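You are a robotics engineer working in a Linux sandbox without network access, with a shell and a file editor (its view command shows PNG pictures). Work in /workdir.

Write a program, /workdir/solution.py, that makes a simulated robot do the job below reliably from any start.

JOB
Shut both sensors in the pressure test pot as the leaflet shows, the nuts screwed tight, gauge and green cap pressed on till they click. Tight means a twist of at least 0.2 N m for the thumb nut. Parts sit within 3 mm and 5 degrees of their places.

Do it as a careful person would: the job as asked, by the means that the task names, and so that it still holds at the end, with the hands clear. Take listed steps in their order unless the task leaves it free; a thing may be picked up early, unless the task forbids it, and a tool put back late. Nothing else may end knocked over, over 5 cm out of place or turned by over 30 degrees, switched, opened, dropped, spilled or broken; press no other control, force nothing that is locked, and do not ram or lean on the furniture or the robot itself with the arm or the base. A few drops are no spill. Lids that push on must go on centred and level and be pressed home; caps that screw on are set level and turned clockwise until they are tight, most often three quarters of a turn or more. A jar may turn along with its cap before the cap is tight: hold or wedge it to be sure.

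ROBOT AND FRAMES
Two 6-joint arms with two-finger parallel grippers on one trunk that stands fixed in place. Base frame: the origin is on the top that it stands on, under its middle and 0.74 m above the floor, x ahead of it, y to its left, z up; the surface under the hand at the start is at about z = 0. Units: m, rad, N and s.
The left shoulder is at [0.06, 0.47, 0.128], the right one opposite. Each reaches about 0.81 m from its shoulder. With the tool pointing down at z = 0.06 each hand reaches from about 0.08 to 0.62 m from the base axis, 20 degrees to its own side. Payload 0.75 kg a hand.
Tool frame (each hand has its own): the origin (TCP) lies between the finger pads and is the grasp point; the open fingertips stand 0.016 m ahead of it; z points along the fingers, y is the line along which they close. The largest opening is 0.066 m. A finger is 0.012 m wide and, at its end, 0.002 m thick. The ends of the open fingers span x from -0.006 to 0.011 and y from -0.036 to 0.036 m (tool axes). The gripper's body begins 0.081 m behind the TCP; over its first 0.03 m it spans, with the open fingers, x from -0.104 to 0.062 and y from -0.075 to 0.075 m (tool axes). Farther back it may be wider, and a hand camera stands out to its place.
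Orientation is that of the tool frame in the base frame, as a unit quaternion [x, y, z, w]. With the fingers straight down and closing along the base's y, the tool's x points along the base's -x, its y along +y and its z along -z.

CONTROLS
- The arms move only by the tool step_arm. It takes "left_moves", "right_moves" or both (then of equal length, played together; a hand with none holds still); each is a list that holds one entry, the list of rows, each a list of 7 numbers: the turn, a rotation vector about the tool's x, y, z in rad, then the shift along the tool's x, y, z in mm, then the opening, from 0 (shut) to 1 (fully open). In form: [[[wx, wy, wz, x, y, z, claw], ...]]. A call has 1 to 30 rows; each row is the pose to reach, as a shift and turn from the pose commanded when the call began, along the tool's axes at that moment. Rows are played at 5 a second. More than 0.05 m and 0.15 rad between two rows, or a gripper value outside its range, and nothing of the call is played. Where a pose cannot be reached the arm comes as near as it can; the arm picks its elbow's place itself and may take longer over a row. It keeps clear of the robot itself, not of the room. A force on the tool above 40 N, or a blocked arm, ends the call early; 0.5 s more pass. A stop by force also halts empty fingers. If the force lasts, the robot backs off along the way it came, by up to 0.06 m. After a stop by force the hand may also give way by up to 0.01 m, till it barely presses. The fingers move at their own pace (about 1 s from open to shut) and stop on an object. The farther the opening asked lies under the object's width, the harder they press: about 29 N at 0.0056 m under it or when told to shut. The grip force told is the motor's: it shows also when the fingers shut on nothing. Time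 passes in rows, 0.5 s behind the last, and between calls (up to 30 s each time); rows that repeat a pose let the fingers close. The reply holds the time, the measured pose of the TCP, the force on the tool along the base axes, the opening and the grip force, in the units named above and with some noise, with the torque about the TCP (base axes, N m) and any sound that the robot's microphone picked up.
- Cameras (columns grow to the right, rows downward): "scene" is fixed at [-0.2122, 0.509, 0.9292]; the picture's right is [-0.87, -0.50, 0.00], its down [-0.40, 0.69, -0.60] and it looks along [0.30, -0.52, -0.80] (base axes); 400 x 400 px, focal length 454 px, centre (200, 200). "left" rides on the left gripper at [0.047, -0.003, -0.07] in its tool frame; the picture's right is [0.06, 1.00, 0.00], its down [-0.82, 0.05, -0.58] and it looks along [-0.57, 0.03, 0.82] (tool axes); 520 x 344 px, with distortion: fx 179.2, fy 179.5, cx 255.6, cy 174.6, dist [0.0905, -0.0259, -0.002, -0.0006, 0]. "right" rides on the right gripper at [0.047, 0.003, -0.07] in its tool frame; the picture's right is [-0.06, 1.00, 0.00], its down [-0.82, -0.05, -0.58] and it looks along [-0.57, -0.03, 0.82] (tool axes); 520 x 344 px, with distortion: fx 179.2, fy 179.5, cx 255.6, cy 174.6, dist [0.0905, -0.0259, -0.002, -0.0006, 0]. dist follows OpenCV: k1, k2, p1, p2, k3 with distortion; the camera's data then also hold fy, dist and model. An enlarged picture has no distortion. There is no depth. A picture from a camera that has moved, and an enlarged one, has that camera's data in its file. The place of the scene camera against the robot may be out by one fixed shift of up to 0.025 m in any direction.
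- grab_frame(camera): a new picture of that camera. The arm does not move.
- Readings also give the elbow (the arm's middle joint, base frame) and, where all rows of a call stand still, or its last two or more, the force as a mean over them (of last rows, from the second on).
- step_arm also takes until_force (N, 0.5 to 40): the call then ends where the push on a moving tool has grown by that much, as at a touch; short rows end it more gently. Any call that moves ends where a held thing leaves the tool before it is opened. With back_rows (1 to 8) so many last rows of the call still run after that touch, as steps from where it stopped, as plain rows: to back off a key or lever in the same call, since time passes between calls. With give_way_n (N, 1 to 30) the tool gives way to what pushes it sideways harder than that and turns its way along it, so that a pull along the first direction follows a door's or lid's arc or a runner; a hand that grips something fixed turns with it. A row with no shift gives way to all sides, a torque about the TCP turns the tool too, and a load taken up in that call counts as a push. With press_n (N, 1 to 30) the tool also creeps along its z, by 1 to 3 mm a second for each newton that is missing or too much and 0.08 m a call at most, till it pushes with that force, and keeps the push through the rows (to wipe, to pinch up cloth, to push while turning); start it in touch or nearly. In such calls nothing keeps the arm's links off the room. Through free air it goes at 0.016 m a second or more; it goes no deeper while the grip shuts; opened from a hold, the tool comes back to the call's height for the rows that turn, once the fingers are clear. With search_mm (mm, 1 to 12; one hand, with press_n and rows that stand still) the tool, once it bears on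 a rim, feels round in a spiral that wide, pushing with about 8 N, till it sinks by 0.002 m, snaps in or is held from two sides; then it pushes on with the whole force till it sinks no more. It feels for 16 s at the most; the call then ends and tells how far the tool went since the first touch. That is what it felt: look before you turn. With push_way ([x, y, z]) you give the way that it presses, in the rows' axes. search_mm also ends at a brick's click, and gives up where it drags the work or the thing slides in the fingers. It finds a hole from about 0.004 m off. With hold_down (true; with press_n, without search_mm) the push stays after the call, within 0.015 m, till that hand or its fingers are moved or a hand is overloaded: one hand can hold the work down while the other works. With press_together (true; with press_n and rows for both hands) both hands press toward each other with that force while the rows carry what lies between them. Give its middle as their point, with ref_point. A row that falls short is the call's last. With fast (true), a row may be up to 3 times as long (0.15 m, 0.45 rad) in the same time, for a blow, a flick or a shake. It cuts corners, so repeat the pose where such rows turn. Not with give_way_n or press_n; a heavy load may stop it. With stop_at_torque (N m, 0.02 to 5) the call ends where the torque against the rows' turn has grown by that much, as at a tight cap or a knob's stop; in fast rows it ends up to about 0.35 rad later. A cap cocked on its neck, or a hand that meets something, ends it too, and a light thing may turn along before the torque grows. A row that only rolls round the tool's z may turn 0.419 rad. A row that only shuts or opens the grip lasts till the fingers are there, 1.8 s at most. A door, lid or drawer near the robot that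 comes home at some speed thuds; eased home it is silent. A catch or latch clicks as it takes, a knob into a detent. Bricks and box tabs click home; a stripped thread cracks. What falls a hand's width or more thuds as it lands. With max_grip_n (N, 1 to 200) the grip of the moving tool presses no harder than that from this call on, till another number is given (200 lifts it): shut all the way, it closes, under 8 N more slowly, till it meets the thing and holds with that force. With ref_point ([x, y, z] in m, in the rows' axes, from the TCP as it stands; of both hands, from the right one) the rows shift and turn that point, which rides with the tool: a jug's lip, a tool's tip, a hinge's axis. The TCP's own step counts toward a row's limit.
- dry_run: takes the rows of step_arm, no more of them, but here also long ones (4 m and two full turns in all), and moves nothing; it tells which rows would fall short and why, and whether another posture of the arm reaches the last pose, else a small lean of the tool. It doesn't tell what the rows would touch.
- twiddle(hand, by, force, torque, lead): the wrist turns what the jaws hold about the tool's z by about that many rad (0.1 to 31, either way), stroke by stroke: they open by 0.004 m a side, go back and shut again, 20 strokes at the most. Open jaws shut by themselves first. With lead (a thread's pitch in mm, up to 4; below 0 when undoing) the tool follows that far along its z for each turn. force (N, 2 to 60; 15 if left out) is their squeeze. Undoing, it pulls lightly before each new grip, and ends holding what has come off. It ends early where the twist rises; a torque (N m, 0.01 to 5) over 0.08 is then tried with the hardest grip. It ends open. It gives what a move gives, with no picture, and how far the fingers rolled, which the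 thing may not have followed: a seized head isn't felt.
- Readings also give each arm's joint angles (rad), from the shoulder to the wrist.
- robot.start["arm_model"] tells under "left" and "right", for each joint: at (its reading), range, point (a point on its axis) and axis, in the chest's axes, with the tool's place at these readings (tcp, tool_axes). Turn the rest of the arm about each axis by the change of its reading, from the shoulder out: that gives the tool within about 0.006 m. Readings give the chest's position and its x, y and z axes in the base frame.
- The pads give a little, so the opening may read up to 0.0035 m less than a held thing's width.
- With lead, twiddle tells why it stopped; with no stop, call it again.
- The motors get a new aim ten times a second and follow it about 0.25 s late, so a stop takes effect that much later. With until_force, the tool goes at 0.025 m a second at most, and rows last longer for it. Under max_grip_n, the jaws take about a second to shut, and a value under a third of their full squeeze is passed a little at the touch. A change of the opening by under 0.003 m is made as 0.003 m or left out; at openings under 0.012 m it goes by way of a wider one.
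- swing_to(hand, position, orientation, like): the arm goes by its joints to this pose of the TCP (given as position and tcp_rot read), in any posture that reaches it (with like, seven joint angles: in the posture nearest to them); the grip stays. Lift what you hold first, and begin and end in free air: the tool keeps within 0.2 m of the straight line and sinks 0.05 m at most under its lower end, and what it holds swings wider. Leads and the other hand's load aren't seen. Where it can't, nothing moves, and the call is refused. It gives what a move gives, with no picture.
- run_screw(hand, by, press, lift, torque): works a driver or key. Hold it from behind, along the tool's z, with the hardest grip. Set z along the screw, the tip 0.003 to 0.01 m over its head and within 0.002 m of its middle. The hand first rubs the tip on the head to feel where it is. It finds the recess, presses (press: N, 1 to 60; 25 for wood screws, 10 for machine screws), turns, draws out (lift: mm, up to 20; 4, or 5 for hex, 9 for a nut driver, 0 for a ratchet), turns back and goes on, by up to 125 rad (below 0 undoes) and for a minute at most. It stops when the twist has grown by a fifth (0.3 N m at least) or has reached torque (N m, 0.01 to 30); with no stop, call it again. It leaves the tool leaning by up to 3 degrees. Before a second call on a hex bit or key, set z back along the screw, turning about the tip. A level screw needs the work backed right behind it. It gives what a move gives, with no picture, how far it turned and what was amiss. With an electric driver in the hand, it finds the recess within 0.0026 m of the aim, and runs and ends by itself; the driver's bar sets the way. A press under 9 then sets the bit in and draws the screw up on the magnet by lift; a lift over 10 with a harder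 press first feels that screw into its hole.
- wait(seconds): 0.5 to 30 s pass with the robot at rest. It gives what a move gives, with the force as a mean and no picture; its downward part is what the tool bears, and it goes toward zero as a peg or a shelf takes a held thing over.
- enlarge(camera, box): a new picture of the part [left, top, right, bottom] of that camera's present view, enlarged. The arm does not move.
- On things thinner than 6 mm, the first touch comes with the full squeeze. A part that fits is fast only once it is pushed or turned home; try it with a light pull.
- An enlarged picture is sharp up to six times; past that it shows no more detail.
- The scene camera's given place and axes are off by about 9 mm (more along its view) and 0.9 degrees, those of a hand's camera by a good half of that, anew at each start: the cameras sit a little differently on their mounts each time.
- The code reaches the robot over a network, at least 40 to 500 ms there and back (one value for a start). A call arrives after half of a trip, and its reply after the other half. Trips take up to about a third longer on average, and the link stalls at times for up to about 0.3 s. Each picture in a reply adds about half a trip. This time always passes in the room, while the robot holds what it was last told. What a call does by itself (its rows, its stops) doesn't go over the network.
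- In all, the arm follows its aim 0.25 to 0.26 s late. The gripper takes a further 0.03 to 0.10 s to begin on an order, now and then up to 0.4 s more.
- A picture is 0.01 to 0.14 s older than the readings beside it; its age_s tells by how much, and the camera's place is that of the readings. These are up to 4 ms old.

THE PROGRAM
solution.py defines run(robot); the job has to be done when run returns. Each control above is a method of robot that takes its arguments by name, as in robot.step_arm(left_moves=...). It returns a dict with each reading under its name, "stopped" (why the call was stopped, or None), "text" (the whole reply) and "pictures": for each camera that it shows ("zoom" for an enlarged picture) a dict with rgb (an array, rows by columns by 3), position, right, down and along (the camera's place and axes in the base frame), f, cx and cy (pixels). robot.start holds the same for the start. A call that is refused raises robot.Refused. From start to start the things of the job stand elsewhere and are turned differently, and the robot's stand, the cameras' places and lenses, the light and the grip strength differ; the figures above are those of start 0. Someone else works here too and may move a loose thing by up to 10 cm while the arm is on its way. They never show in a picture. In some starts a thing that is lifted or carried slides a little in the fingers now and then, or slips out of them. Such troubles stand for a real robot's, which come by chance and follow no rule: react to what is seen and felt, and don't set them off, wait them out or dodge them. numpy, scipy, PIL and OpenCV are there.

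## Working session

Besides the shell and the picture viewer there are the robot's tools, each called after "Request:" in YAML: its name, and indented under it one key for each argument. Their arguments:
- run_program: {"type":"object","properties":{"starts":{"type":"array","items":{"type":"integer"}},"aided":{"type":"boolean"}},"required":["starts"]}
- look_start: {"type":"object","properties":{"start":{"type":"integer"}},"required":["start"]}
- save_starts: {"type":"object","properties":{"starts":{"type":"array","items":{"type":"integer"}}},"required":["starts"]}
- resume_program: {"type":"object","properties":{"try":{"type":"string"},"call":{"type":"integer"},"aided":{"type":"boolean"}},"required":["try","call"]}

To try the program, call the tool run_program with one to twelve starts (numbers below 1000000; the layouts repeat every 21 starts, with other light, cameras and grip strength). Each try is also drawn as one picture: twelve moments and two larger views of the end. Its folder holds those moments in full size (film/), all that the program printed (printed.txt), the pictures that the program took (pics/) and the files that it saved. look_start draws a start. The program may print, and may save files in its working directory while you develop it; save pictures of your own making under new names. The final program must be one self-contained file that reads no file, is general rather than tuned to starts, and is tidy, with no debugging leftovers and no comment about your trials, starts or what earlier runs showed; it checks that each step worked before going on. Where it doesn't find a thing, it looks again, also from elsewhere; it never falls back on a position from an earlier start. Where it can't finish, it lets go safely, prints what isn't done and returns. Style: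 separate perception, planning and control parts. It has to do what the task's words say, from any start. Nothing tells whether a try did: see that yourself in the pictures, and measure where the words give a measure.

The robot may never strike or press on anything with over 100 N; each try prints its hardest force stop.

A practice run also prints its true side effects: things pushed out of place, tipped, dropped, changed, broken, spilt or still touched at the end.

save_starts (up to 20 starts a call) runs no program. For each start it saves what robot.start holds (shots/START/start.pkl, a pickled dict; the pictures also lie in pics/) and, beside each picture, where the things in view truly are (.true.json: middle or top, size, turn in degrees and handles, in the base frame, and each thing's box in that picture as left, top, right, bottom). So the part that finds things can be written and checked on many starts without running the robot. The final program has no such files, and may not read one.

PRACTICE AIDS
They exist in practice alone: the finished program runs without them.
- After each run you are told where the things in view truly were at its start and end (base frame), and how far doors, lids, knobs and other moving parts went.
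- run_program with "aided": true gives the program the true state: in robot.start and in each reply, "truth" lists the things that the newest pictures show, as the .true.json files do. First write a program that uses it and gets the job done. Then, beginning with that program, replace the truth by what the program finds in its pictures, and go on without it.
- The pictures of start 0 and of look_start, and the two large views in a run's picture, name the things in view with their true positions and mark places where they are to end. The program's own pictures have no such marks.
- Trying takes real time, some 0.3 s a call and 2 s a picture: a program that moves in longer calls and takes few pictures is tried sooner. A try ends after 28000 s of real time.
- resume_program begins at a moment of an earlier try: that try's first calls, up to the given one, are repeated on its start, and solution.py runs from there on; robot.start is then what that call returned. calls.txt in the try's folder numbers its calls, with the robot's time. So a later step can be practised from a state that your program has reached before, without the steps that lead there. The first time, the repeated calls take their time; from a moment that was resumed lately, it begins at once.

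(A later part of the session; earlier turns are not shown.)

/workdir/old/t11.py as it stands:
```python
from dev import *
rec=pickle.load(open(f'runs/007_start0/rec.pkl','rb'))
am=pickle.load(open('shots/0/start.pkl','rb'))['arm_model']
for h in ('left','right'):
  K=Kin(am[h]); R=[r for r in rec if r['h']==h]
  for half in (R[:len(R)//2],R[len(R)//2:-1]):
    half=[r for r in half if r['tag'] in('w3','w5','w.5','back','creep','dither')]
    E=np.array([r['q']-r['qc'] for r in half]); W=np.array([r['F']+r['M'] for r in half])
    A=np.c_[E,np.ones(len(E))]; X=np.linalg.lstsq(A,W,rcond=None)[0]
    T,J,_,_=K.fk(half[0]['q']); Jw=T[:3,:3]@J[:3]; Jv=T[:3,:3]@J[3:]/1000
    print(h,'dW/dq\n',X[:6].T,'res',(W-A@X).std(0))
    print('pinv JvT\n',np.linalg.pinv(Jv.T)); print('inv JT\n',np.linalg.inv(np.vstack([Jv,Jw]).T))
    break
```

```bash
cd /workdir; cat src/e_planning.py src/f_control.py
```

```text
# ======================================================================
# Planning: grasps, viewpoints and paths that keep clear of everything.
# ======================================================================

DOWN = turn(y=np.pi)


class Trouble(Exception):
    """A step cannot go on as planned."""


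def gap_between(A, a, B, b, limit):
    """The distance between two placed shapes, or `limit` if it is more."""
    T = inverse(B) @ A
    if length(apply(T, a.middle) - b.middle) > a.radius + b.radius + limit:
        return limit
    for T, first, second in ((T, a, b), (inverse(T), b, a)):
        points = apply(T, first.points)
        points = points[np.all((points > second.low - abs(limit)) & (points < second.high + abs(limit)), axis=1)]
        if len(points):
            limit = min(limit, second.distance(points).min())
    return limit


class Room:
    """All that one arm has to keep clear of."""

    FAR = 40.0

    def __init__(self, belief, hand, ignore=()):
        self.belief, self.hand, self.chain = belief, hand, belief.chains[hand]
        carried = belief.carried_by(hand)
        self.load = [(belief.mean[name], belief.parts[name]) for name in carried]
        self.things = [(belief.where(name), shape) for name, shape in belief.parts.items()
                       if name not in carried and name not in ignore]
        self.robot = list(MAST)
        if other_than(hand) not in ignore:
            self.robot += belief.arm_bodies(other_than(hand))
        self.pedestal = belief.limbs(hand, self.chain.home)[0]

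    def gap(self, T, shape, bodies):
        gap = min(self.FAR, apply(T, shape.points)[:, 2].min())
        for B, body in bodies:
            gap = gap_between(T, shape, B, body, gap)
        return gap

    def gaps(self, q, opening):
        """The clearances of the fingers, of the rest of the arm, and of what the hand carries."""
        T, bodies = self.belief.tool_at(self.hand, q), self.things + self.robot
        fingers, palm = gripper(round(opening))
        _, upper_arm, forearm = self.belief.limbs(self.hand, q)
        own = [self.pedestal, upper_arm]
        arm = min(self.gap(T, palm, bodies + own), self.gap(*forearm, bodies))
        load = min([self.gap(T @ held, shape, bodies + own) for held, shape in self.load], default=self.FAR)
        return np.array([self.gap(T, fingers, bodies + own), arm, load])

    def strain(self, q):
        """How awkward a posture is: near a joint's limit, stretched out, or with a straight wrist."""
        wrist = self.chain.forward(q)[2][4]
        stretch = length(wrist - self.chain.shoulder)
        margin = min(self.chain.margin(q), abs(q[4]) - 0.25)
        if margin < 0.1 or stretch > 597:
            return np.inf
        return max(0.0, 0.45 - margin) * 6 + (max(0.0, stretch - 555) / 25) ** 2

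    def cost(self, T, opening, low, high):
        """How bad it is to work between these heights over T."""
        total = 0.0
        for height in np.linspace(low, high, 2 + int(high - low) // 60):
            q = self.belief.joints_for(self.hand, shift(z=height) @ T)
            if q is None or self.strain(q) == np.inf:
                return np.inf
            fingers, arm, _ = self.gaps(q, opening)
            if fingers < 0.3 or arm < 3:
                return np.inf
            total = max(total, self.strain(q) + max(0.0, 3 - fingers) + (max(0.0, 25 - arm) / 9) ** 2)
        return total

    def is_clear(self, path, opening, needed):
        for a, b in zip(path, path[1:]):
            count = int(np.abs(b - a) @ (500, 500, 400, 200, 250, 120) / 18) + 1
            for k in sorted(range(1, count + 1), key=lambda k: -(k & -k)):
                if np.any(self.gaps(a + (b - a) * k / count, opening) < needed):
                    return False
        return True

    def raised(self, q, height):
        """The posture with the tool lifted to this height, and drawn in as far as that takes."""
        T = self.belief.tool_at(self.hand, q)
        inward = unit((self.chain.shoulder - T[:3, 3]) * (1, 1, 0))
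        for back in range(0, 200, 20):
            lifted = self.belief.joints_for(self.hand, pose(max(0, height - T[2, 3]) * UP + back * inward) @ T, q)
            if lifted is not None and self.strain(lifted) < 3:
                return lifted
        return q

    def route(self, goal, opening):
        """Joint waypoints to the goal: up, across and down, as low as is safe."""
        start = self.belief.joints[self.hand]
        ends = np.minimum(self.gaps(start, opening), self.gaps(goal, opening))
        lowest = min(self.belief.tool_at(self.hand, q)[2, 3] for q in (start, goal))
        rng = np.random.default_rng(0)
        for margin in (24, 14):
            needed = np.minimum(margin, ends - 2)
            for rise in (0, 30, 60, 90, 120, 160, 200, 250):
                path = [start, self.raised(start, lowest + rise), self.raised(goal, lowest + rise), goal]
                if self.is_clear(path, opening, needed):
                    return path[1:]
        for _ in range(60):
            first, last = (self.raised(q, rng.uniform(100, 330)) for q in (start, goal))
            via = first + (last - first) * rng.uniform(0, 1, 6)
            via[[1, 2, 4]] = self.chain.home[[1, 2, 4]] + rng.normal(0, 0.3, 3)
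            path = [start, first, via, last, goal]
            if self.chain.margin(via) > 0.1 and self.is_clear(path, opening, needed):
                return path[1:]
        raise Trouble('the %s hand has no clear way' % self.hand)

    def viewpoint(self, target, distances, elevations, heading=None, turns=(0, 20, -20, 40, -40)):
        """A free posture from which the hand's camera sees the target; the first choices are preferred."""
        if heading is None:
            heading = bearing(target - self.chain.shoulder)
        eye = self.belief.mean[self.hand + ' camera'][:3, 3]
        choices = sorted(itertools.product(*map(enumerate, (distances, elevations, turns))),
                         key=lambda choice: sum(rank for rank, _ in choice))
        for (_, distance), (_, elevation), (_, swing) in choices:
            way = heading + swing * DEG
            sight = compass(way) * np.cos(elevation * DEG) - UP * np.sin(elevation * DEG)
            T = pose(target - distance * sight) @ turn(z=way) @ DOWN @ turn(y=(elevation - 72) * DEG) @ pose(-eye)
            q = self.belief.joints_for(self.hand, T)
            if q is not None and self.strain(q) < 1 and self.gaps(q, OPEN).min() >= 30:
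                return q
        return None


class Handling:
    """How a kind of part is taken: the fingertips go to one of `points` and close along one of `bearings`."""

    def __init__(self, width, points, bearings=(0, 180), leans=(0, 15, -15, 30, -30), folds=24, spare=14.0):
        self.width, self.folds = width, folds
        self.opening, self.loose = min(OPEN, width + spare), width + min(spare, 8.0)
        self.styles = sorted(
            (((lean / 15) ** 2 * 0.5 + abs(point[0]) / 30,
              shift(*point) @ turn(z=way * DEG) @ DOWN @ turn(y=lean * DEG) @ pose(-FINGERTIP))
             for point, way, lean in itertools.product(points, bearings, leans)), key=lambda style: style[0])

    def spins(self):
        return [turn(z=2 * np.pi * k / self.folds) for k in range(self.folds)]


HANDLING = {
    'lower seal': Handling(7.0, [(0, 49, 2.0)], leans=(0, 10, -10)),
    'cradle': Handling(4.5, [(x, y, 11) for x in (0, 6, -6) for y in (18.75, -18.75)], leans=(0, 15, -15),
                       folds=2, spare=7.5),
    'sensor': Handling(8.2, [(0, 0, 52)], range(0, 360, 20), folds=2),
    'barrel': Handling(4.7, [(0, 47.65, 72)]),
    'upper seal': Handling(8.6, [(0, 49.7, 3.0)], leans=(0, 10, -10)),
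    'lid': Handling(21.8, [(0, 0, 19)], range(0, 120, 20), folds=3),
    'nut': Handling(24.7, [(0, 0, 6.5)], [0], [0]),
    'gauge': Handling(49.8, [(0, 0, 25)], [0]),
    'cap': Handling(14.0, [(0, 0, 7)], [0], (0, 15, -15, 25, -25, 35, -35, 45, -45, 55, -55, 62, -62)),
}


def plan_transfer(belief, name, place, drop, rise, hands=HANDS):
    """The best hand, its pose against the part, and the part's pose at its place; or None."""
    handling, source = HANDLING[kind_of(name)], belief.where(name)
    spins, best, lowest = handling.spins(), None, np.inf
    for hand in hands:
        room = Room(belief, hand, ignore=(name, other_than(hand)))
        for awkwardness, style in handling.styles:
            if awkwardness >= lowest:
                break
            taking = [room.cost(source @ spin @ style, handling.opening, 0, 30) for spin in spins]
            if awkwardness + min(taking) >= lowest:
                continue
            putting = [room.cost(place @ spin @ style, handling.loose, drop, rise) for spin in spins]
            for (first, cost), (last, more) in itertools.product(zip(spins, taking), zip(spins, putting)):
                roll = wrap(bearing((place @ last)[:3, 0]) - bearing((source @ first)[:3, 0]))
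                total = awkwardness + cost + more + 0.1 * abs(roll)
                if total < lowest:
                    best, lowest = (hand, first @ style, place @ last @ inverse(first)), total
    return best


# ======================================================================
# Control: moving soft joints with friction to where they are wanted.
# ======================================================================

class Friction:
    """How far a joint's aim must lead the joint before it moves, either way. Learnt while moving."""

    SCATTER = 3e-3

    def __init__(self):
        self.state = np.c_[np.zeros(6), np.ones(6)]
        self.cov = np.tile(np.diag([0.005 ** 2, 0.35 ** 2]), (6, 1, 1))

    @staticmethod
    def usual(reach, ways):
        sag = np.array([0, -0.04 * reach, -6.0, 0, 0, 0])
        return (sag + ways * np.array([1.8, 7 + 0.022 * reach, 8.0, 3.5, 4.0, 3.0])) * 1e-3

    def lead(self, reach, ways):
        return self.state[:, 0] + self.state[:, 1] * self.usual(reach, ways)

    def forget(self, amount):
        self.cov[:, 0, 0] += amount ** 2
        self.cov[:, 1, 1] += 0.02 ** 2

    def learn(self, reach, ways, shortfall):
        rows = np.c_[np.ones(6), self.usual(reach, ways)] * (ways != 0)[:, None]
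        shared = np.einsum('jab,jb->ja', self.cov, rows)
        gain = shared / ((shared * rows).sum(axis=1) + self.SCATTER ** 2)[:, None]
        self.state += gain * shortfall[:, None]
        self.state[:, 1] = np.clip(self.state[:, 1], 0.3, 2.5)
        self.cov -= gain[:, :, None] * shared[:, None, :]


class Arm:
    """Drives one arm. Rows count from the commanded pose, so that pose is kept track of."""

    def __init__(self, robot, belief, hand):
        self.robot, self.belief, self.hand = robot, belief, hand
        self.chain, self.friction = belief.chains[hand], Friction()
        self.command = self.chain.forward(self.joints)[0]
        self.opening, self.reply = OPEN, robot.start

    @property
    def joints(self):
        return self.belief.joints[self.hand]

    @property
    def tool(self):
        return self.belief.where(self.hand)

    @property
    def width(self):
        return self.belief.openings[self.hand]

    def lead(self, q, ways=0):
        return self.friction.lead(self.reach(q), ways)

    def reach(self, q):
        return length((self.chain.forward(q)[0][:3, 3] - self.chain.shoulder)[:2])

    def joints_for(self, T):
        q = self.belief.joints_for(self.hand, T, self.joints)
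        if q is None or self.chain.margin(q) < 0:
            raise Trouble('the %s hand cannot reach' % self.hand)
        return q

    def take(self, reply):
        self.reply = reply
        self.belief.sense(reply)

    def anchor(self):
        """Commands the present pose outright, after which the commanded pose is known."""
        T = self.chain.forward(self.joints + self.lead(self.joints))[0]
        self.take(self.robot.swing_to(
            hand=self.hand, position=(T[:3, 3] / 1000).tolist(),
            orientation=Rotation.from_matrix(T[:3, :3]).as_quat().tolist(),
            like=np.insert(self.joints, 2, 0.0).tolist()))
        self.command = T

    def play(self, aims, **options):
        """Plays joint aims as rows; tells whether all of them ran."""
        poses = []
        for aim in aims:
            before = poses[-1] if poses else self.command
            step = step_of(inverse(before) @ self.chain.forward(aim)[0])
            count = int(max(length(step[:3]) / 0.14, length(step[3:]) / 47)) + 1
            poses += [before @ step_pose(step * (k + 1) / count) for k in range(count)]
        return self.play_poses(poses, **options)

    def play_poses(self, poses, **options):
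        while poses:
            turned = [length(step_of(inverse(self.command) @ T)[:3]) > 2.8 for T in poses[:30]] + [True]
            batch, poses = poses[:turned.index(True)], poses[turned.index(True):]
            rows = [step_of(inverse(self.command) @ T).tolist() + [self.opening / OPEN] for T in batch]
            self.take(self.robot.step_arm(**{self.hand + '_moves': [rows]}, **options))
            self.command = batch[-1]
            if self.reply['stopped']:
                self.command = self.chain.forward(self.joints)[0]
                return False
        return True

    def follow(self, path, free=True):
        """Leads the joints along a path, each by its friction, and eases off at the end."""
        start, aims, ways, run = self.joints, [], np.zeros(6), np.zeros(6)
        for before, q in zip([start] + path[:-1], path):
            turned = (np.abs(q - before) > 1e-4) & (np.sign(q - before) != ways)
            ways, run = np.where(turned, np.sign(q - before), ways), np.where(turned, 0, run) + np.abs(q - before)
            aims += [q + self.lead(q, ways)] if aims else [before + self.lead(q, ways), q + self.lead(q, ways)]
        goal = path[-1]
        done = self.play(aims + [aims[-1], goal + self.lead(goal)])
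        self.friction.forget(1e-3 + 4e-3 * min(1.0, length(goal - start)))
        if done and free:
            self.friction.learn(self.reach(goal), ways * (run > 4e-3), goal - self.joints)
        return done

    def travel(self, waypoints, pace=35.0):
        """Goes by joint waypoints, easing in and out of each, at about `pace` mm a row."""
        path = []
        for a, b in zip([self.joints] + waypoints, waypoints):
            step = step_of(inverse(self.chain.forward(a)[0]) @ self.chain.forward(b)[0])
            count = int(1.4 * max(length(step[3:]), 270 * np.abs(b - a).max()) / pace) + 2
            if np.abs(b - a).max() > 1e-3:
                path += [a + (b - a) * (1 - np.cos(np.pi * k / count)) / 2 for k in range(1, count + 1)]
        if path and not self.follow(path):
            raise Trouble('the %s arm was stopped on its way' % self.hand)

    def go(self, goal, ignore=()):
        self.travel(Room(self.belief, self.hand, ignore).route(goal, self.width))

    def line(self, start, end, pace):
        """The joints along a straight line between two poses of the tool."""
        step = step_of(inverse(start) @ end)
        count = int(max(length(step[3:]), 200 * length(step[:3])) / pace) + 1
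        return [self.joints_for(start @ step_pose(step * k / count)) for k in range(1, count + 1)]

    def glide(self, T, pace=10.0, free=True):
        return self.follow(self.line(self.tool, T, pace), free)

    def approach(self, T, beyond=0.0, free=True):
        """Backs off and comes down to T, and on `beyond` it, dragging every joint the same way each time."""
        q = self.joints_for(T)
        rise = self.joints_for(shift(z=8) @ T) - q
        J = self.chain.forward(q)[1]
        ways = np.where(np.abs(rise) > 2e-3, np.sign(rise), np.where(T[2, :3] @ J[3:] < -50, -1, 1))
        back = ways * np.maximum(np.abs(rise), (6e-3, 10e-3, 8e-3, 7e-3, 8e-3, 10e-3))
        deeper = self.line(T, shift(z=-beyond) @ T, 3.0) if beyond else []
        return self.follow([q + back, q + back, q + back / 2, q] + deeper, free)

    def miss(self, T, point):
        """How far a point of the tool is from where it would be with the tool at T, and the angle between."""
        return apply(self.tool, point) - apply(T, point), length(step_of(inverse(T) @ self.tool)[:3])

    def settle(self, T, within, point=FINGERTIP):
        """Repeats the approach until the point is this near its aim sideways."""
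        for _ in range(7):
            if not self.approach(T):
                raise Trouble('the %s arm was stopped' % self.hand)
            offset, angle = self.miss(T, point)
            if length(offset[:2]) < within and abs(offset[2]) < 0.5 + 1.5 * within and angle < 0.004 + 0.006 * within:
                return True
        return False

    def set_opening(self, opening):
        self.opening = opening
        self.play_poses([self.command])
```

```bash
cd /workdir; cat src/g_job.py; cat dev_head.py dev_tail.py mk.sh m.sh
```

```text
# ======================================================================
# The job: the leaflet's steps, each one checked before the next.
# ======================================================================

class Seat:
    """A part's place in the pot's frame. It comes down from `rise` above it, may first touch at `rim`,
    and is let go at `drop`."""

    def __init__(self, place, rise, rim, drop=0.0):
        self.place, self.rise, self.rim, self.drop = place, rise, rim, drop


SEATS = {
    'lower seal': Seat(shift(z=14), 128, 12, 11.5),
    'cradle': Seat(shift(z=26), 116, 3),
    'sensor 1': Seat(shift(y=SLOT, z=31), 111, 15),
    'sensor 2': Seat(shift(y=-SLOT, z=31), 111, 15),
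    'barrel': Seat(shift(z=20), 122, 6),
    'upper seal': Seat(shift(z=104.3), 38, 5.7),
    'lid': Seat(shift(z=106.3), 36, 17.7),
    **{'nut %d' % (k + 1): Seat(shift(*rod[:2], 119.5), 30, 10.5) for k, rod in enumerate(RODS)},
    'gauge': Seat(shift(z=122), 35, 14),
    'cap': Seat(shift(*INLET[:2], 24.1), 25, 11),
}


class Job:
    def __init__(self, robot):
        self.belief = Belief(robot.start)
        self.eyes = Eyes(robot, self.belief)
        self.arms = {hand: Arm(robot, self.belief, hand) for hand in HANDS}

    # ---- looking

    def visit(self, hand, target, *choices, **more):
        """Moves a hand to where its camera sees the target; tells whether there is such a place."""
        q = Room(self.belief, hand).viewpoint(np.array(target, float), *choices, **more)
        if q is not None:
            self.arms[hand].go(q)
        return q is not None

    def survey(self):
        belief = self.belief
        for hand, arm in self.arms.items():
            arm.anchor()
            self.eyes.measure_fingers(hand)
        for hand in HANDS:
            side = np.sign(belief.chains[hand].shoulder[1])
            for target, distance, elevation, swing in (((150, 230, 0), 340, 72, 0), ((200, 200, 0), 330, 60, -45),
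                                                       ((120, 200, 0), 330, 80, 50), ((200, 0, 30), 330, 55, 0)):
                if self.visit(hand, np.multiply(target, (1, side, 1)), [distance, distance + 40], [elevation],
                              turns=[side * swing]):
                    self.take_stock(self.eyes.view(hand))

    def watch(self, hand):
        """Parks a hand where it sees the pot from the side and is out of the other's way."""
        self.visit(hand, apply(self.belief.where('base'), (0, 0, 70)), (300, 340, 400), (33, 42, 55))

    # ---- taking a part

    def fetch(self, name):
        """Picks the part up with the hand that can place it. Gives that arm and the part's place."""
        belief, seat, handling = self.belief, SEATS[name], HANDLING[kind_of(name)]
        plan = plan_transfer(belief, name, belief.where('base') @ seat.place, seat.drop, seat.rise)
        if plan is None:
            raise Trouble('no hand can bring the %s to its place' % name)
        hand, grasp, place = plan
        place = inverse(belief.where('base')) @ place
        self.watch(other_than(hand))
        self.pick(self.arms[hand], name, grasp)
        return self.arms[hand], place

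    def pick(self, arm, name, grasp):
        belief, handling = self.belief, HANDLING[kind_of(name)]
        arm.opening = handling.opening
        arm.go(belief.joints_for(arm.hand, shift(z=55) @ belief.where(name) @ grasp))
        for height in (26, 0):
            if name not in self.eyes.look(arm.hand, name):
                raise Trouble('the %s is not where it was' % name)
            T = shift(z=height) @ belief.where(name) @ grasp
            arm.glide(shift(z=8) @ T)
            arm.settle(T, 1.0 if height == 0 else 3.0)
        arm.set_opening(0.0)
        if not -4.5 < arm.width - handling.width < 2.5:
            raise Trouble('the fingers missed the %s' % name)
        belief.attach(name, arm.hand)
        aside = apply(belief.mean[name] @ grasp, FINGERTIP)[1]
        belief.mean[name] = shift(y=-aside) @ belief.mean[name]
        belief.loosen(name, spread(2, 0.7))
        arm.glide(shift(z=32) @ arm.tool)
        if name not in self.eyes.look(arm.hand, name):
            raise Trouble('the %s is not in the hand' % name)

    # ---- placing a part

    def aim(self, name, place, height):
        """The tool's pose with the held part this high over its place."""
        return self.belief.where('base') @ shift(z=height) @ place @ inverse(self.belief.mean[name])

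    def offset(self, name, place):
        """Where the part is against its place."""
        return self.belief.between('base', name)[:3, 3] - place[:3, 3]

    def inspect(self, arm, name):
        """Measures the held part against the pot with both hands' cameras."""
        self.belief.loosen(name, spread(0.3, 0.15))
        seen = self.eyes.look(arm.hand, name, 'base') | self.eyes.look(other_than(arm.hand), name, 'base')
        if not {name, 'base'} <= seen:
            raise Trouble('the %s is not seen over the pot' % name)

    def bring(self, arm, name, place, *heights):
        """Carries the part over the pot and lowers it from height to height, looking at each."""
        arm.go(self.belief.joints_for(arm.hand, self.aim(name, place, SEATS[name].rise)))
        for height in heights:
            self.inspect(arm, name)
            arm.settle(self.aim(name, place, self.offset(name, place)[2]), 1.5)
            arm.glide(self.aim(name, place, height), 7.0)

    def release(self, arm, name, place, rise):
        arm.set_opening(HANDLING[kind_of(name)].loose)
        self.belief.put(name, place, spread(2, 1.5), 'base')
        arm.glide(shift(z=rise) @ arm.tool, free=False)
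        return name in self.eyes.look(arm.hand, name, 'base') | self.eyes.look(other_than(arm.hand), name, 'base')

    def place_lower_seal(self, name):
        arm, place = self.fetch(name)
        self.bring(arm, name, place, 18)
        self.inspect(arm, name)
        arm.settle(self.aim(name, place, SEATS[name].drop), 0.7)
        self.release(arm, name, place, 40)


# ---------------------------------------------------------------- dev harness (not part of the final program)
import pickle, time, os, traceback
np.set_printoptions(precision=2,suppress=True,linewidth=170)
DM=np.array([1/DEG]*3+[1]*3)
TN={'test pot base':'base','lower seal':'lower seal','upper seal':'upper seal','sensor cradle':'cradle','clear barrel':'barrel','pot lid':'lid','thumb nut':'nut','pressure gauge':'gauge','inlet cap':'cap','finished sensor':'sensor','sensor holder':'holder','leaflet':'leaflet'}
def truth_pose(t):
    c=np.array(t['centre'])*1000
    T=shift(c[0],c[1],t['foot_top_z'][0]*1000)@turn(z=t['yaw']*DEG)
    return T@shift(y=15) if TN[t['name']]=='base' else T
class Logged:
    def __init__(s,robot,n=0):
        s._r=robot; s.start=robot.start; s.n=n; s.log=[]; s.truth=list(robot.start.get('truth') or []); s.last=s.truth; s.Refused=robot.Refused
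    def __getattr__(s,k):
        f=getattr(s._r,k)
        def call(**kw):
            s.n+=1
            r=f(**kw)
            if r.get('truth'): s.truth+=r['truth']; s.last=r['truth']
            q=dict(r); q['pictures']={c:{a:b for a,b in p.items() if a!='rgb'} for c,p in (r.get('pictures') or {}).items()}
            s.log.append((s.n,k,kw,q))
            if r.get('stopped'): print('  [%d] STOPPED'%s.n,r['stopped'])
            if r.get('sound') or r.get('sounds'): print('  [%d] SOUND'%s.n,r.get('sound'),r.get('sounds'))
            return r
        return call
def patch(cls,name):
    def deco(fn):
        orig=getattr(cls,name)
        setattr(cls,name,lambda self,*a,**k: fn(orig,self,*a,**k))
    return deco

# ---------------------------------------------------------------- dev reporting
ROBOT=None; RNG=np.random.default_rng(1)
def say(*a): print('[%d]'%ROBOT.n,*a)
def truth_for(B,name):
    c=[t for t in ROBOT.last if TN.get(t['name'])==kind_of(name)]
    if not c: return None
    mid=apply(B.where(name),B.parts[name].middle)
    return min(c,key=lambda t:length(np.array(t['centre'])*1000-mid))
def truth_stock(job):
    B=job.belief
    for t in ROBOT.truth:
        if t['name'] not in TN: continue
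        k=TN[t['name']]; T=truth_pose(t); same=[n for n in B.parts if kind_of(n)==k]
        if any(length(B.where(n)[:2,3]-T[:2,3])<15 for n in same) or (same and k not in('nut','sensor')): continue
        name=k+(' %d'%(len(same)+1) if k in('nut','sensor') else '')
        T[2,3]={'lower seal':9,'sensor':4,'gauge':0}.get(k,0)
        B.put(name,T@shift(*RNG.normal(0,2,2))@turn(z=RNG.normal(0,.03)),spread((.2,.2,4),(4,4,.4)))
def take_stock(self,view):
    truth_stock(self); B=self.belief
    order=sorted(B.parts,key=lambda n:-B.parts[n].radius)
    seen=[n for n in order if n!='leaflet' and self.eyes.confirm(view,n)]
    say('stock',view.camera,seen)
if not hasattr(Job,'take_stock'): Job.take_stock=take_stock
FITS=[]
@patch(Eyes,'good')
def _(orig,self,fit):
    ok=orig(self,fit); FITS.append((fit,ok)); return ok
@patch(Eyes,'look')
def _(orig,self,camera,*names):
    FITS.clear(); seen=orig(self,camera,*names)
    last={f.name:(f,ok) for f,ok in FITS}
    say('look',camera,' '.join('%s%s:%d/%.2f/%.0f'%('' if ok else '!',n,f.count,f.share,f.surprise) for n,(f,ok) in last.items() if n in names or (f.count>=12 and not ok)))
    if FITS and SAVE_FITS:
        im=np.clip(FITS[0][0].view.colour,0,255).astype(np.uint8)
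        for n,(f,ok) in last.items():
            if hasattr(f,'outline'):
                for p,a in zip(f.outline.pixels,f.agreeing): cv2.circle(im,tuple(np.round(p*16).astype(int)),14,((0,255,0) if ok else (255,255,0)) if a else (255,0,255),-1,cv2.LINE_AA,4)
        cv2.imwrite('fit_%03d.jpg'%ROBOT.n,im[...,::-1])
    return seen
SAVE_FITS=True
@patch(Arm,'settle')
def _(orig,self,T,within,*a,**k):
    n=ROBOT.n; r=orig(self,T,within,*a,**k); o,an=self.miss(T,FINGERTIP)
    if VERBOSE or not r: say('settle',within,r,'tries',ROBOT.n-n,o,'%.2f deg'%(an/DEG))
    return r
VERBOSE=False
@patch(Job,'pick')
def _(orig,self,arm,name,grasp):
    T=self.belief.where(name)@grasp
    say('pick',name,arm.hand,'at',T[:3,3],'lean %.0f'%((np.pi-tilt_of(T))/DEG),'q',self.belief.joints_for(arm.hand,T))
    orig(self,arm,name,grasp)
    say('held: width %.1f'%arm.width,'vs plan',step_of(grasp@self.belief.mean[name])*DM,'sd',self.belief.doubt(arm.hand,name)*DM)
@patch(Job,'inspect')
def _(orig,self,arm,name):
    B=self.belief; before=B.between('base',name)
    try: orig(self,arm,name)
    finally: say('inspect',name,B.between('base',name)[:3,3],'tilt %.2f'%(tilt_of(B.between('base',name))/DEG),'change',step_of(inverse(before)@B.between('base',name))*DM,'sd',B.doubt('base',name)*DM)
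@patch(Job,'release')
def _(orig,self,arm,name,place,*a):
    B=self.belief; say('release',name,self.offset(name,place),'F',arm.reply[arm.hand+'_contact_force'])
    r=orig(self,arm,name,place,*a)
    say('released',name,r,step_of(inverse(place)@B.between('base',name))*DM,'truth',{k:v for k,v in (truth_for(B,name) or {}).items() if k in('centre','tilt','yaw','foot_top_z')})
    return r
def report(job):
    B=job.belief
    for n in B.parts:
        c=[truth_pose(t) for t in ROBOT.truth[::-1] if TN.get(t['name'])==kind_of(n)]
        if c: print('  %s'%n,np.round((B.where(n)-min(c,key=lambda T:length(T[:3,3]-B.where(n)[:3,3])))[:3,3],1),end='')
    print()
    for h in HANDS: print('  ',h,B.mean[h+' joints']/DEG,'cam',step_of(inverse(B.mounts[h])@B.mean[h+' camera'])*DM,'fr',job.arms[h].friction.state.T[0]*1e3,job.arms[h].friction.state.T[1])
def checkpoint(job,tag):
    B=job.belief
    st=dict(n=ROBOT.n,belief={k:v for k,v in B.__dict__.items() if k not in('chains','parts','cache')},parts=list(B.parts),start={k:v for k,v in FIRST.items()},
            arms={h:dict(command=a.command,opening=a.opening,fs=a.friction.state,fc=a.friction.cov) for h,a in job.arms.items()},
            extra={k:v for k,v in job.__dict__.items() if k not in('belief','eyes','arms','robot','finder')})
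    pickle.dump(st,open('cp_%s.pkl'%tag.replace(' ','_'),'wb')); say('CHECKPOINT',tag)
def begin(robot,resume=None):
    global ROBOT,FIRST
    ROBOT=Logged(robot); FIRST=robot.start
    if not resume: return Job(ROBOT)
    st=pickle.load(open(resume,'rb')); now=robot.start; FIRST=ROBOT.start=st['start']; ROBOT.n=st['n']
    job=Job(ROBOT); B=job.belief; B.__dict__.update(st['belief']); B.parts={n:SHAPES[kind_of(n)] for n in st['parts']}; job.__dict__.update(st['extra'])
    for h,a in job.arms.items():
        d=st['arms'][h]; a.command,a.opening,a.friction.state,a.friction.cov=d['command'],d['opening'],d['fs'],d['fc']
    return job
def finish(job):
    report(job); pickle.dump(ROBOT.log,open('log.pkl','wb'))
#!/bin/bash
# mk.sh experiment.py : builds solution.py = src + dev harness + experiment
cd /workdir; cat src/*.py dev_head.py dev_tail.py $1 > solution.py; python3 -c "import solution"
#!/bin/bash
# m.sh run cols n1 n2 ... : montage of fit pictures (f) or raw (prefix r)
python3 - "$@" <<'PY'
import sys,cv2,glob,numpy as np
run=glob.glob('/workdir/runs/%s*'%sys.argv[1])[0]; cols=int(sys.argv[2]); ims=[]
for a in sys.argv[3:]:
    f=glob.glob('%s/pics/%03d_*.png'%(run,int(a[1:])))[0] if a[0]=='r' else '%s/fit_%03d.jpg'%(run,int(a))
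    im=cv2.imread(f); im=cv2.resize(im,(520,347)) if im.shape[:2]!=(347,520) else im
    im=(255*(im/255.)**0.75).astype(np.uint8); cv2.putText(im,a,(3,14),0,0.5,(0,255,255),1); ims.append(im)
while len(ims)%cols: ims.append(ims[0]*0)
cv2.imwrite('/workdir/v/a.png',np.vstack([np.hstack(ims[i:i+cols]) for i in range(0,len(ims),cols)]))
PY
```

```bash
cd /workdir; cat x.py; cat lab.py; cat t11.py; ls runs v; cat sim.py
```

```text
def run(robot):
    job=begin(robot,'/workdir/runs/018_start0/cp_survey.pkl'); B=job.belief; shots=[]
    try:
        name='upper seal'; arm=job.arms['left']; o='right'
        def style(z,side=0): 
            c=B.where(name)[:3,3]; return shift(c[0]-49.7,c[1],z)@turn(z=90*DEG)@DOWN@turn(x=side*DEG)@pose(-FINGERTIP)
        arm.opening=22; arm.go(B.joints_for('left',shift(z=50)@style(3))); job.eyes.look('left',name)
        print(job.visit(o,style(3)[:3,3]-(0,0,10),(330,380),(20,25),heading=105*DEG,turns=[0,-8,8]))
        def snap(tag):
            v=job.eyes.view(o,apply(arm.tool,[FINGERTIP])); shots.append((tag,v.colour))
        for z,side,force in ((3,0,200),(1,0,200),(5.5,0,200),(3,0,8),(2,6,200),(2,-6,200)):
            T=style(z,side); arm.glide(shift(z=8)@T); arm.settle(T,0.6); arm.opening=0
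            arm.play_poses([arm.command],max_grip_n=force); w0=arm.width; arm.play_poses([arm.command]*8); w1=arm.width; snap('z%.1f s%d f%d'%(z,side,force))
            ok=arm.glide(shift(z=12)@arm.tool,4); w2=arm.width; arm.play_poses([arm.command]*20); w3=arm.width; snap('up')
            say(z,side,force,'widths',w0,w1,w2,w3,arm.reply['left_grasp_force'])
            if w3>2: arm.glide(shift(z=-12)@arm.tool,4,free=False)
            arm.set_opening(22); arm.glide(shift(z=35)@T,free=False); B.loosen(name,spread((0,0,1),(5,5,0))); job.eyes.look('left',name)
    except Exception: traceback.print_exc(file=__import__('sys').stdout)
    pickle.dump(shots,open('under.pkl','wb'))
# offline helpers around the src parts
import pickle, glob, os, sys, time
for _f in sorted(glob.glob('/workdir/src/*.py')): exec(compile(open(_f).read(),_f,'exec'))
np.set_printoptions(precision=2,suppress=True,linewidth=170)
TN={'test pot base':'base','lower seal':'lower seal','upper seal':'upper seal','sensor cradle':'cradle','clear barrel':'barrel','pot lid':'lid','thumb nut':'nut','pressure gauge':'gauge','inlet cap':'cap','finished sensor':'sensor','sensor holder':'holder'}
def truth_poses(truths):
    P={}
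    for tr in truths:
        for t in tr or []:
            if t['name'] not in TN: continue
            k=TN[t['name']]; c=np.array(t['centre'])*1000
            T=shift(c[0],c[1],t['foot_top_z'][0]*1000)@turn(z=t['yaw']*DEG)
            if k=='base': T=T@shift(y=15)
            same=[n for n in P if kind_of(n)==k]
            if any(length(P[n][:2,3]-T[:2,3])<8 for n in same): continue
            P[k+(' %d'%(len(same)+1) if k in('nut','sensor') else '')]=T
    return P
def draw(rgb,fits,scale=1):
    im=cv2.resize(rgb,None,fx=scale,fy=scale,interpolation=cv2.INTER_CUBIC)
    for f in fits:
        if not hasattr(f,'outline'): continue
        for p,ok in zip(f.outline.pixels,f.agreeing):
            cv2.circle(im,tuple(np.round(((p+.5)*scale-.5)*16).astype(int)),12,(0,255,0) if ok else (255,0,255),-1,cv2.LINE_AA,4)
    return im
def sheet(ims,cols,name='v/a.png'):
    h=max(i.shape[0] for i in ims); w=max(i.shape[1] for i in ims)
    ims=[np.pad(i,((0,h-i.shape[0]),(0,w-i.shape[1]),(0,0))) for i in ims]
    while len(ims)%cols: ims.append(ims[0]*0)
    cv2.imwrite(name,np.vstack([np.hstack(ims[i:i+cols]) for i in range(0,len(ims),cols)])[...,::-1])
DM=np.array([1/DEG]*3+[1]*3)
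def wire(im,v,Tc,T,shape,col=(0,255,255),sp=3):
    A=inverse(Tc)@T; eye=inverse(A)[:3,3]
    P=apply(A,np.vstack([s.edges(eye,sp)[0] for s in shape.solids])); P=P[P[:,2]>5]
    for p in v.pixels(P):
        if abs(p).max()<3000: cv2.circle(im,tuple(np.round(p*16).astype(int)),8,col,-1,cv2.LINE_AA,4)
    return im
from lab import *
ims=[]
for h,name,col,f,c,A in pickle.load(open(sys.argv[1],'rb')):
    im=(255*(np.clip(col,0,255)/255)**0.6).astype(np.uint8); eye=inverse(A)[:3,3]
    P=apply(A,np.vstack([s.edges(eye,SHAPES[kind_of(name)].radius/12)[0] for s in SHAPES[kind_of(name)].solids])); px=P[:,:2]/P[:,2:]*f+c
    for p in px: cv2.circle(im,tuple(np.round(p*16).astype(int)),6,(0,255,255),-1,cv2.LINE_AA,4)
    im=np.ascontiguousarray(im[::-1,::-1]); cv2.putText(im,'%s %.3f mm/px'%(name,A[2,3]/f),(3,14),0,.5,(255,255,0)); ims.append(im)
sheet(ims,min(3,len(ims)),'v/b.png')
runs:
002_start0
003_start0
004_start0
005_start0
005_start1
006_start0
007_start0
008_start0
009_start0
009_start1
010_start0
011_start1
012_start0
013_start0
014_start0
015_start8
016_start8
017_start0
018_start0
019_start0
020_start0

v:
a.png
a_005_start0.png
a_005_start1.png
b.png
bel_005_start0.pkl
bel_005_start1.pkl
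# offline planning checks on the saved starts
from lab import *
import json
def world(s):
    st=pickle.load(open('shots/%d/start.pkl'%s,'rb')); B=Belief(st)
    tr=[json.load(open(f)) for f in glob.glob('shots/%d/pics/*.true.json'%s)]
    tr=[t['things'] if isinstance(t,dict) and 'things' in t else t for t in tr]
    TN['leaflet']='leaflet'
    for n,T in truth_poses(tr).items():
        T[2,3]={'lower seal':9,'sensor':4}.get(kind_of(n),0); B.put(n,T,spread(1,1))
    return B
if __name__=='__main__':
    for s in map(int,sys.argv[1:]):
        B=world(s); out=[]
        for name,seat in SEATS.items():
            if name in B.parts:
                t=time.time(); p=plan_transfer(B,name,B.where('base')@seat.place,seat.drop,seat.rise)
                if p: 
                    T=p[2]@p[1]; out.append('%s:%s/%.0f/%.1fs'%(name,p[0][0],(np.pi-tilt_of(T))/DEG,time.time()-t))
                else: out.append('%s:NONE/%.1fs'%(name,time.time()-t))
            B.put(name,seat.place,spread(1,1),'base')
        print(s,' '.join(out),flush=True)
```

View /workdir/start0/pics/000_scene.png

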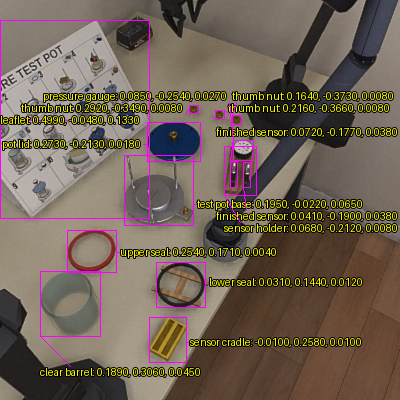

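```bash
cd /workdir; cat runs/019_start0/printed.txt | tail -30; ls runs/019_start0; grep -n "def run" -A40 runs/019_start0/solution.py 2>/dev/null | tail -45
```

```text
[28] settle 1.0 True tries 1 [-0.55 -0.55 -0.38] 0.31 deg
[31] look left cradle:262/0.94/2
[31] held: width 3.4 vs plan [ 0.34  0.03 -0.05 -1.42  0.05  0.27] sd [0.22 0.13 0.12 0.11 0.12 0.2 ]
[34] look left cradle:254/0.88/2
[37] look left cradle:273/0.77/0
[41] settle 0.8 True tries 2 [0.16 0.45 0.46] 0.13 deg
[45] look left cradle:292/0.96/5
[45] pick upper seal left at [208.67 151.27  16.88] lean 0 q [ 1.12  0.2   2.05  0.05  0.88 -0.12]
[47] look left upper seal:224/0.96/11
[49] settle 3.0 True tries 1 [ 0.27 -0.73 -0.02] 0.14 deg
[50] look left upper seal:212/0.89/2
[52] settle 1.0 True tries 1 [ 0.81 -0.02 -0.14] 0.12 deg
  [54] STOPPED stopped in row 7 (left hand): the held thing left the tool; the commanded pose is now the measured one
[55] look left !upper seal:160/0.29/20
Traceback (most recent call last):
  File "solution.py", line 1442, in run
    job.pick(arm,name,grasp); back=arm.joints
    ~~~~~~~~^^^^^^^^^^^^^^^^
  File "solution.py", line 1345, in <lambda>
    setattr(cls,name,lambda self,*a,**k: fn(orig,self,*a,**k))
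                                         ~~^^^^^^^^^^^^^^^^^^
  File "solution.py", line 1398, in _
    orig(self,arm,name,grasp)
    ~~~~^^^^^^^^^^^^^^^^^^^^^
  File "solution.py", line 1277, in pick
    raise Trouble('the %s is not in the hand' % name)
<run_path>.Trouble: the upper seal is not in the hand
  base [ 0.1  0.3 -0.1]  lower seal [-0.3  0.4  0.1]  cradle [-1.4  0.4  0.6]  sensor 1 [-0.3 -1.2  0.2]  sensor 2 [-0.1 -1.6  0.1]  barrel [ 0.1  0.3 -0.1]  upper seal [-0.3  0.3 27.6]  lid [ 0.2 -0.2 -0.4]  nut 1 [ 0.3 -1.3  0.2]  nut 2 [ 0.3 -1.3  0. ]  nut 3 [ 0.5 -1.3 -0.1]  gauge [ -2.8 -13.   -4.7]  holder [-0.7 -0.3  0.3]  leaflet [-2.5  0.1  0. ]
   left [ 0.82  0.58  0.19 -2.31 -0.34  1.45  0.    0.07 -0.17 -0.19 -0.18  0.  ] cam [ 0.2   0.05  0.23 -6.08 -1.51  1.78] fr [-1.01 -1.65  0.24  2.08 -1.5  -0.94] [1.1  0.83 0.94 0.82 1.04 0.85]
   right [ 1.16  0.86 -0.27 -2.73 -0.35  0.11  0.    0.04 -0.12 -0.12 -0.11 -0.  ] cam [ 0.16 -0.03 -0.49  3.75  1.15 -5.07] fr [-0.77  6.85  1.24  5.94  0.8  -2.49] [0.94 1.08 1.24 0.99 1.   1.18]
calls.txt
film
film.png
fit_023.jpg
fit_026.jpg
fit_031.jpg
fit_034.jpg
fit_037.jpg
fit_045.jpg
fit_047.jpg
fit_050.jpg
fit_055.jpg
log.pkl
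pics
printed.txt
solution.py
under.pkl
718-        outline = self.trace()
719-        self.count = len(outline)
720-        if self.count < 8:
721-            return
722-        for _ in range(2):
723-            outline.project(self.take(self.improve(outline, 2.0)))
724-        self.outline = outline
725-        self.share = float(np.mean(self.agreeing))
726-        self.surprise = float(self.softened()[0] @ np.linalg.solve(self.prior, self.softened()[0]))
727-
728-    def improve(self, outline, reach):
729-        """One robust least-squares step. The seventh unknown is how much larger than life edges look."""
730-        offsets, found = outline.offsets(reach)
731-        G = np.c_[outline.slopes(outline.normals), outline.outward]
732-        target = offsets + G[:, :6] @ self.step
733-        swell = np.hypot(0.15, 0.08 * self.view.f / outline.local[:, 2].mean())
734-        prior = np.pad(np.linalg.inv(self.prior), (0, 1))
735-        x, scale = np.r_[self.step, 0.0], reach / 2.5
736-        for _ in range(6):
737-            weights = found / (1 + ((target - G @ x) / scale) ** 2) ** 2 / (0.75 * scale) ** 2
738-            H, b = G.T @ (G * weights[:, None]), G.T @ (weights * target)
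739-            H[6, 6] += 1 / swell ** 2
740-            x = np.linalg.solve(H + prior, b)
--
1435:def run(robot):
1436-    job=begin(robot,'/workdir/runs/018_start0/cp_survey.pkl'); B=job.belief; shots=[]
1437-    try:
1438-        for name in ('cradle','upper seal','nut 1','cap','gauge','sensor 2','lid'):
1439-            src=B.where(name); hand='left' if src[1,3]>0 else 'right'; side=np.sign(src[1,3]); o=other_than(hand)
1440-            _,grasp,_=plan_transfer(B,name,src,0,30,[hand]); arm=job.arms[hand]
1441-            if not shots or shots[-1][0]!=hand: job.watch(o)
1442-            job.pick(arm,name,grasp); back=arm.joints
1443-            for lean in (25,80):
1444-                T=shift(230,side*110,230)@turn(z=-side*90*DEG)@DOWN@turn(y=-lean*DEG)
1445-                arm.go(B.joints_for(hand,T))
1446-                if lean==25 and (not shots or shots[-1][0]!=hand): job.visit(o,(230,side*90,215),(230,270),(0,10),heading=side*90*DEG,turns=[0])
1447-                job.eyes.look(hand,name)
1448-                v=job.eyes.view(o,apply(B.where(name),np.vstack([B.parts[name].points,[[0,0,-5]]])))
1449-                shots.append((hand,name,v.colour,v.f,v.centre,B.between(o+' camera',name)))
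1450-            arm.go(back)
1451-            T=src@inverse(B.mean[name]); arm.settle(shift(z=17)@T,0.8); arm.glide(T,4,free=False); arm.set_opening(HANDLING[kind_of(name)].loose)
1452-            B.put(name,src,spread((.2,.2,4),(2,2,.4))); arm.glide(shift(z=40)@arm.tool,free=False); job.eyes.look(hand,name)
1453-    except Exception: traceback.print_exc(file=__import__('sys').stdout)
1454-    pickle.dump(shots,open('under.pkl','wb'))
1455-    finish(job)
```

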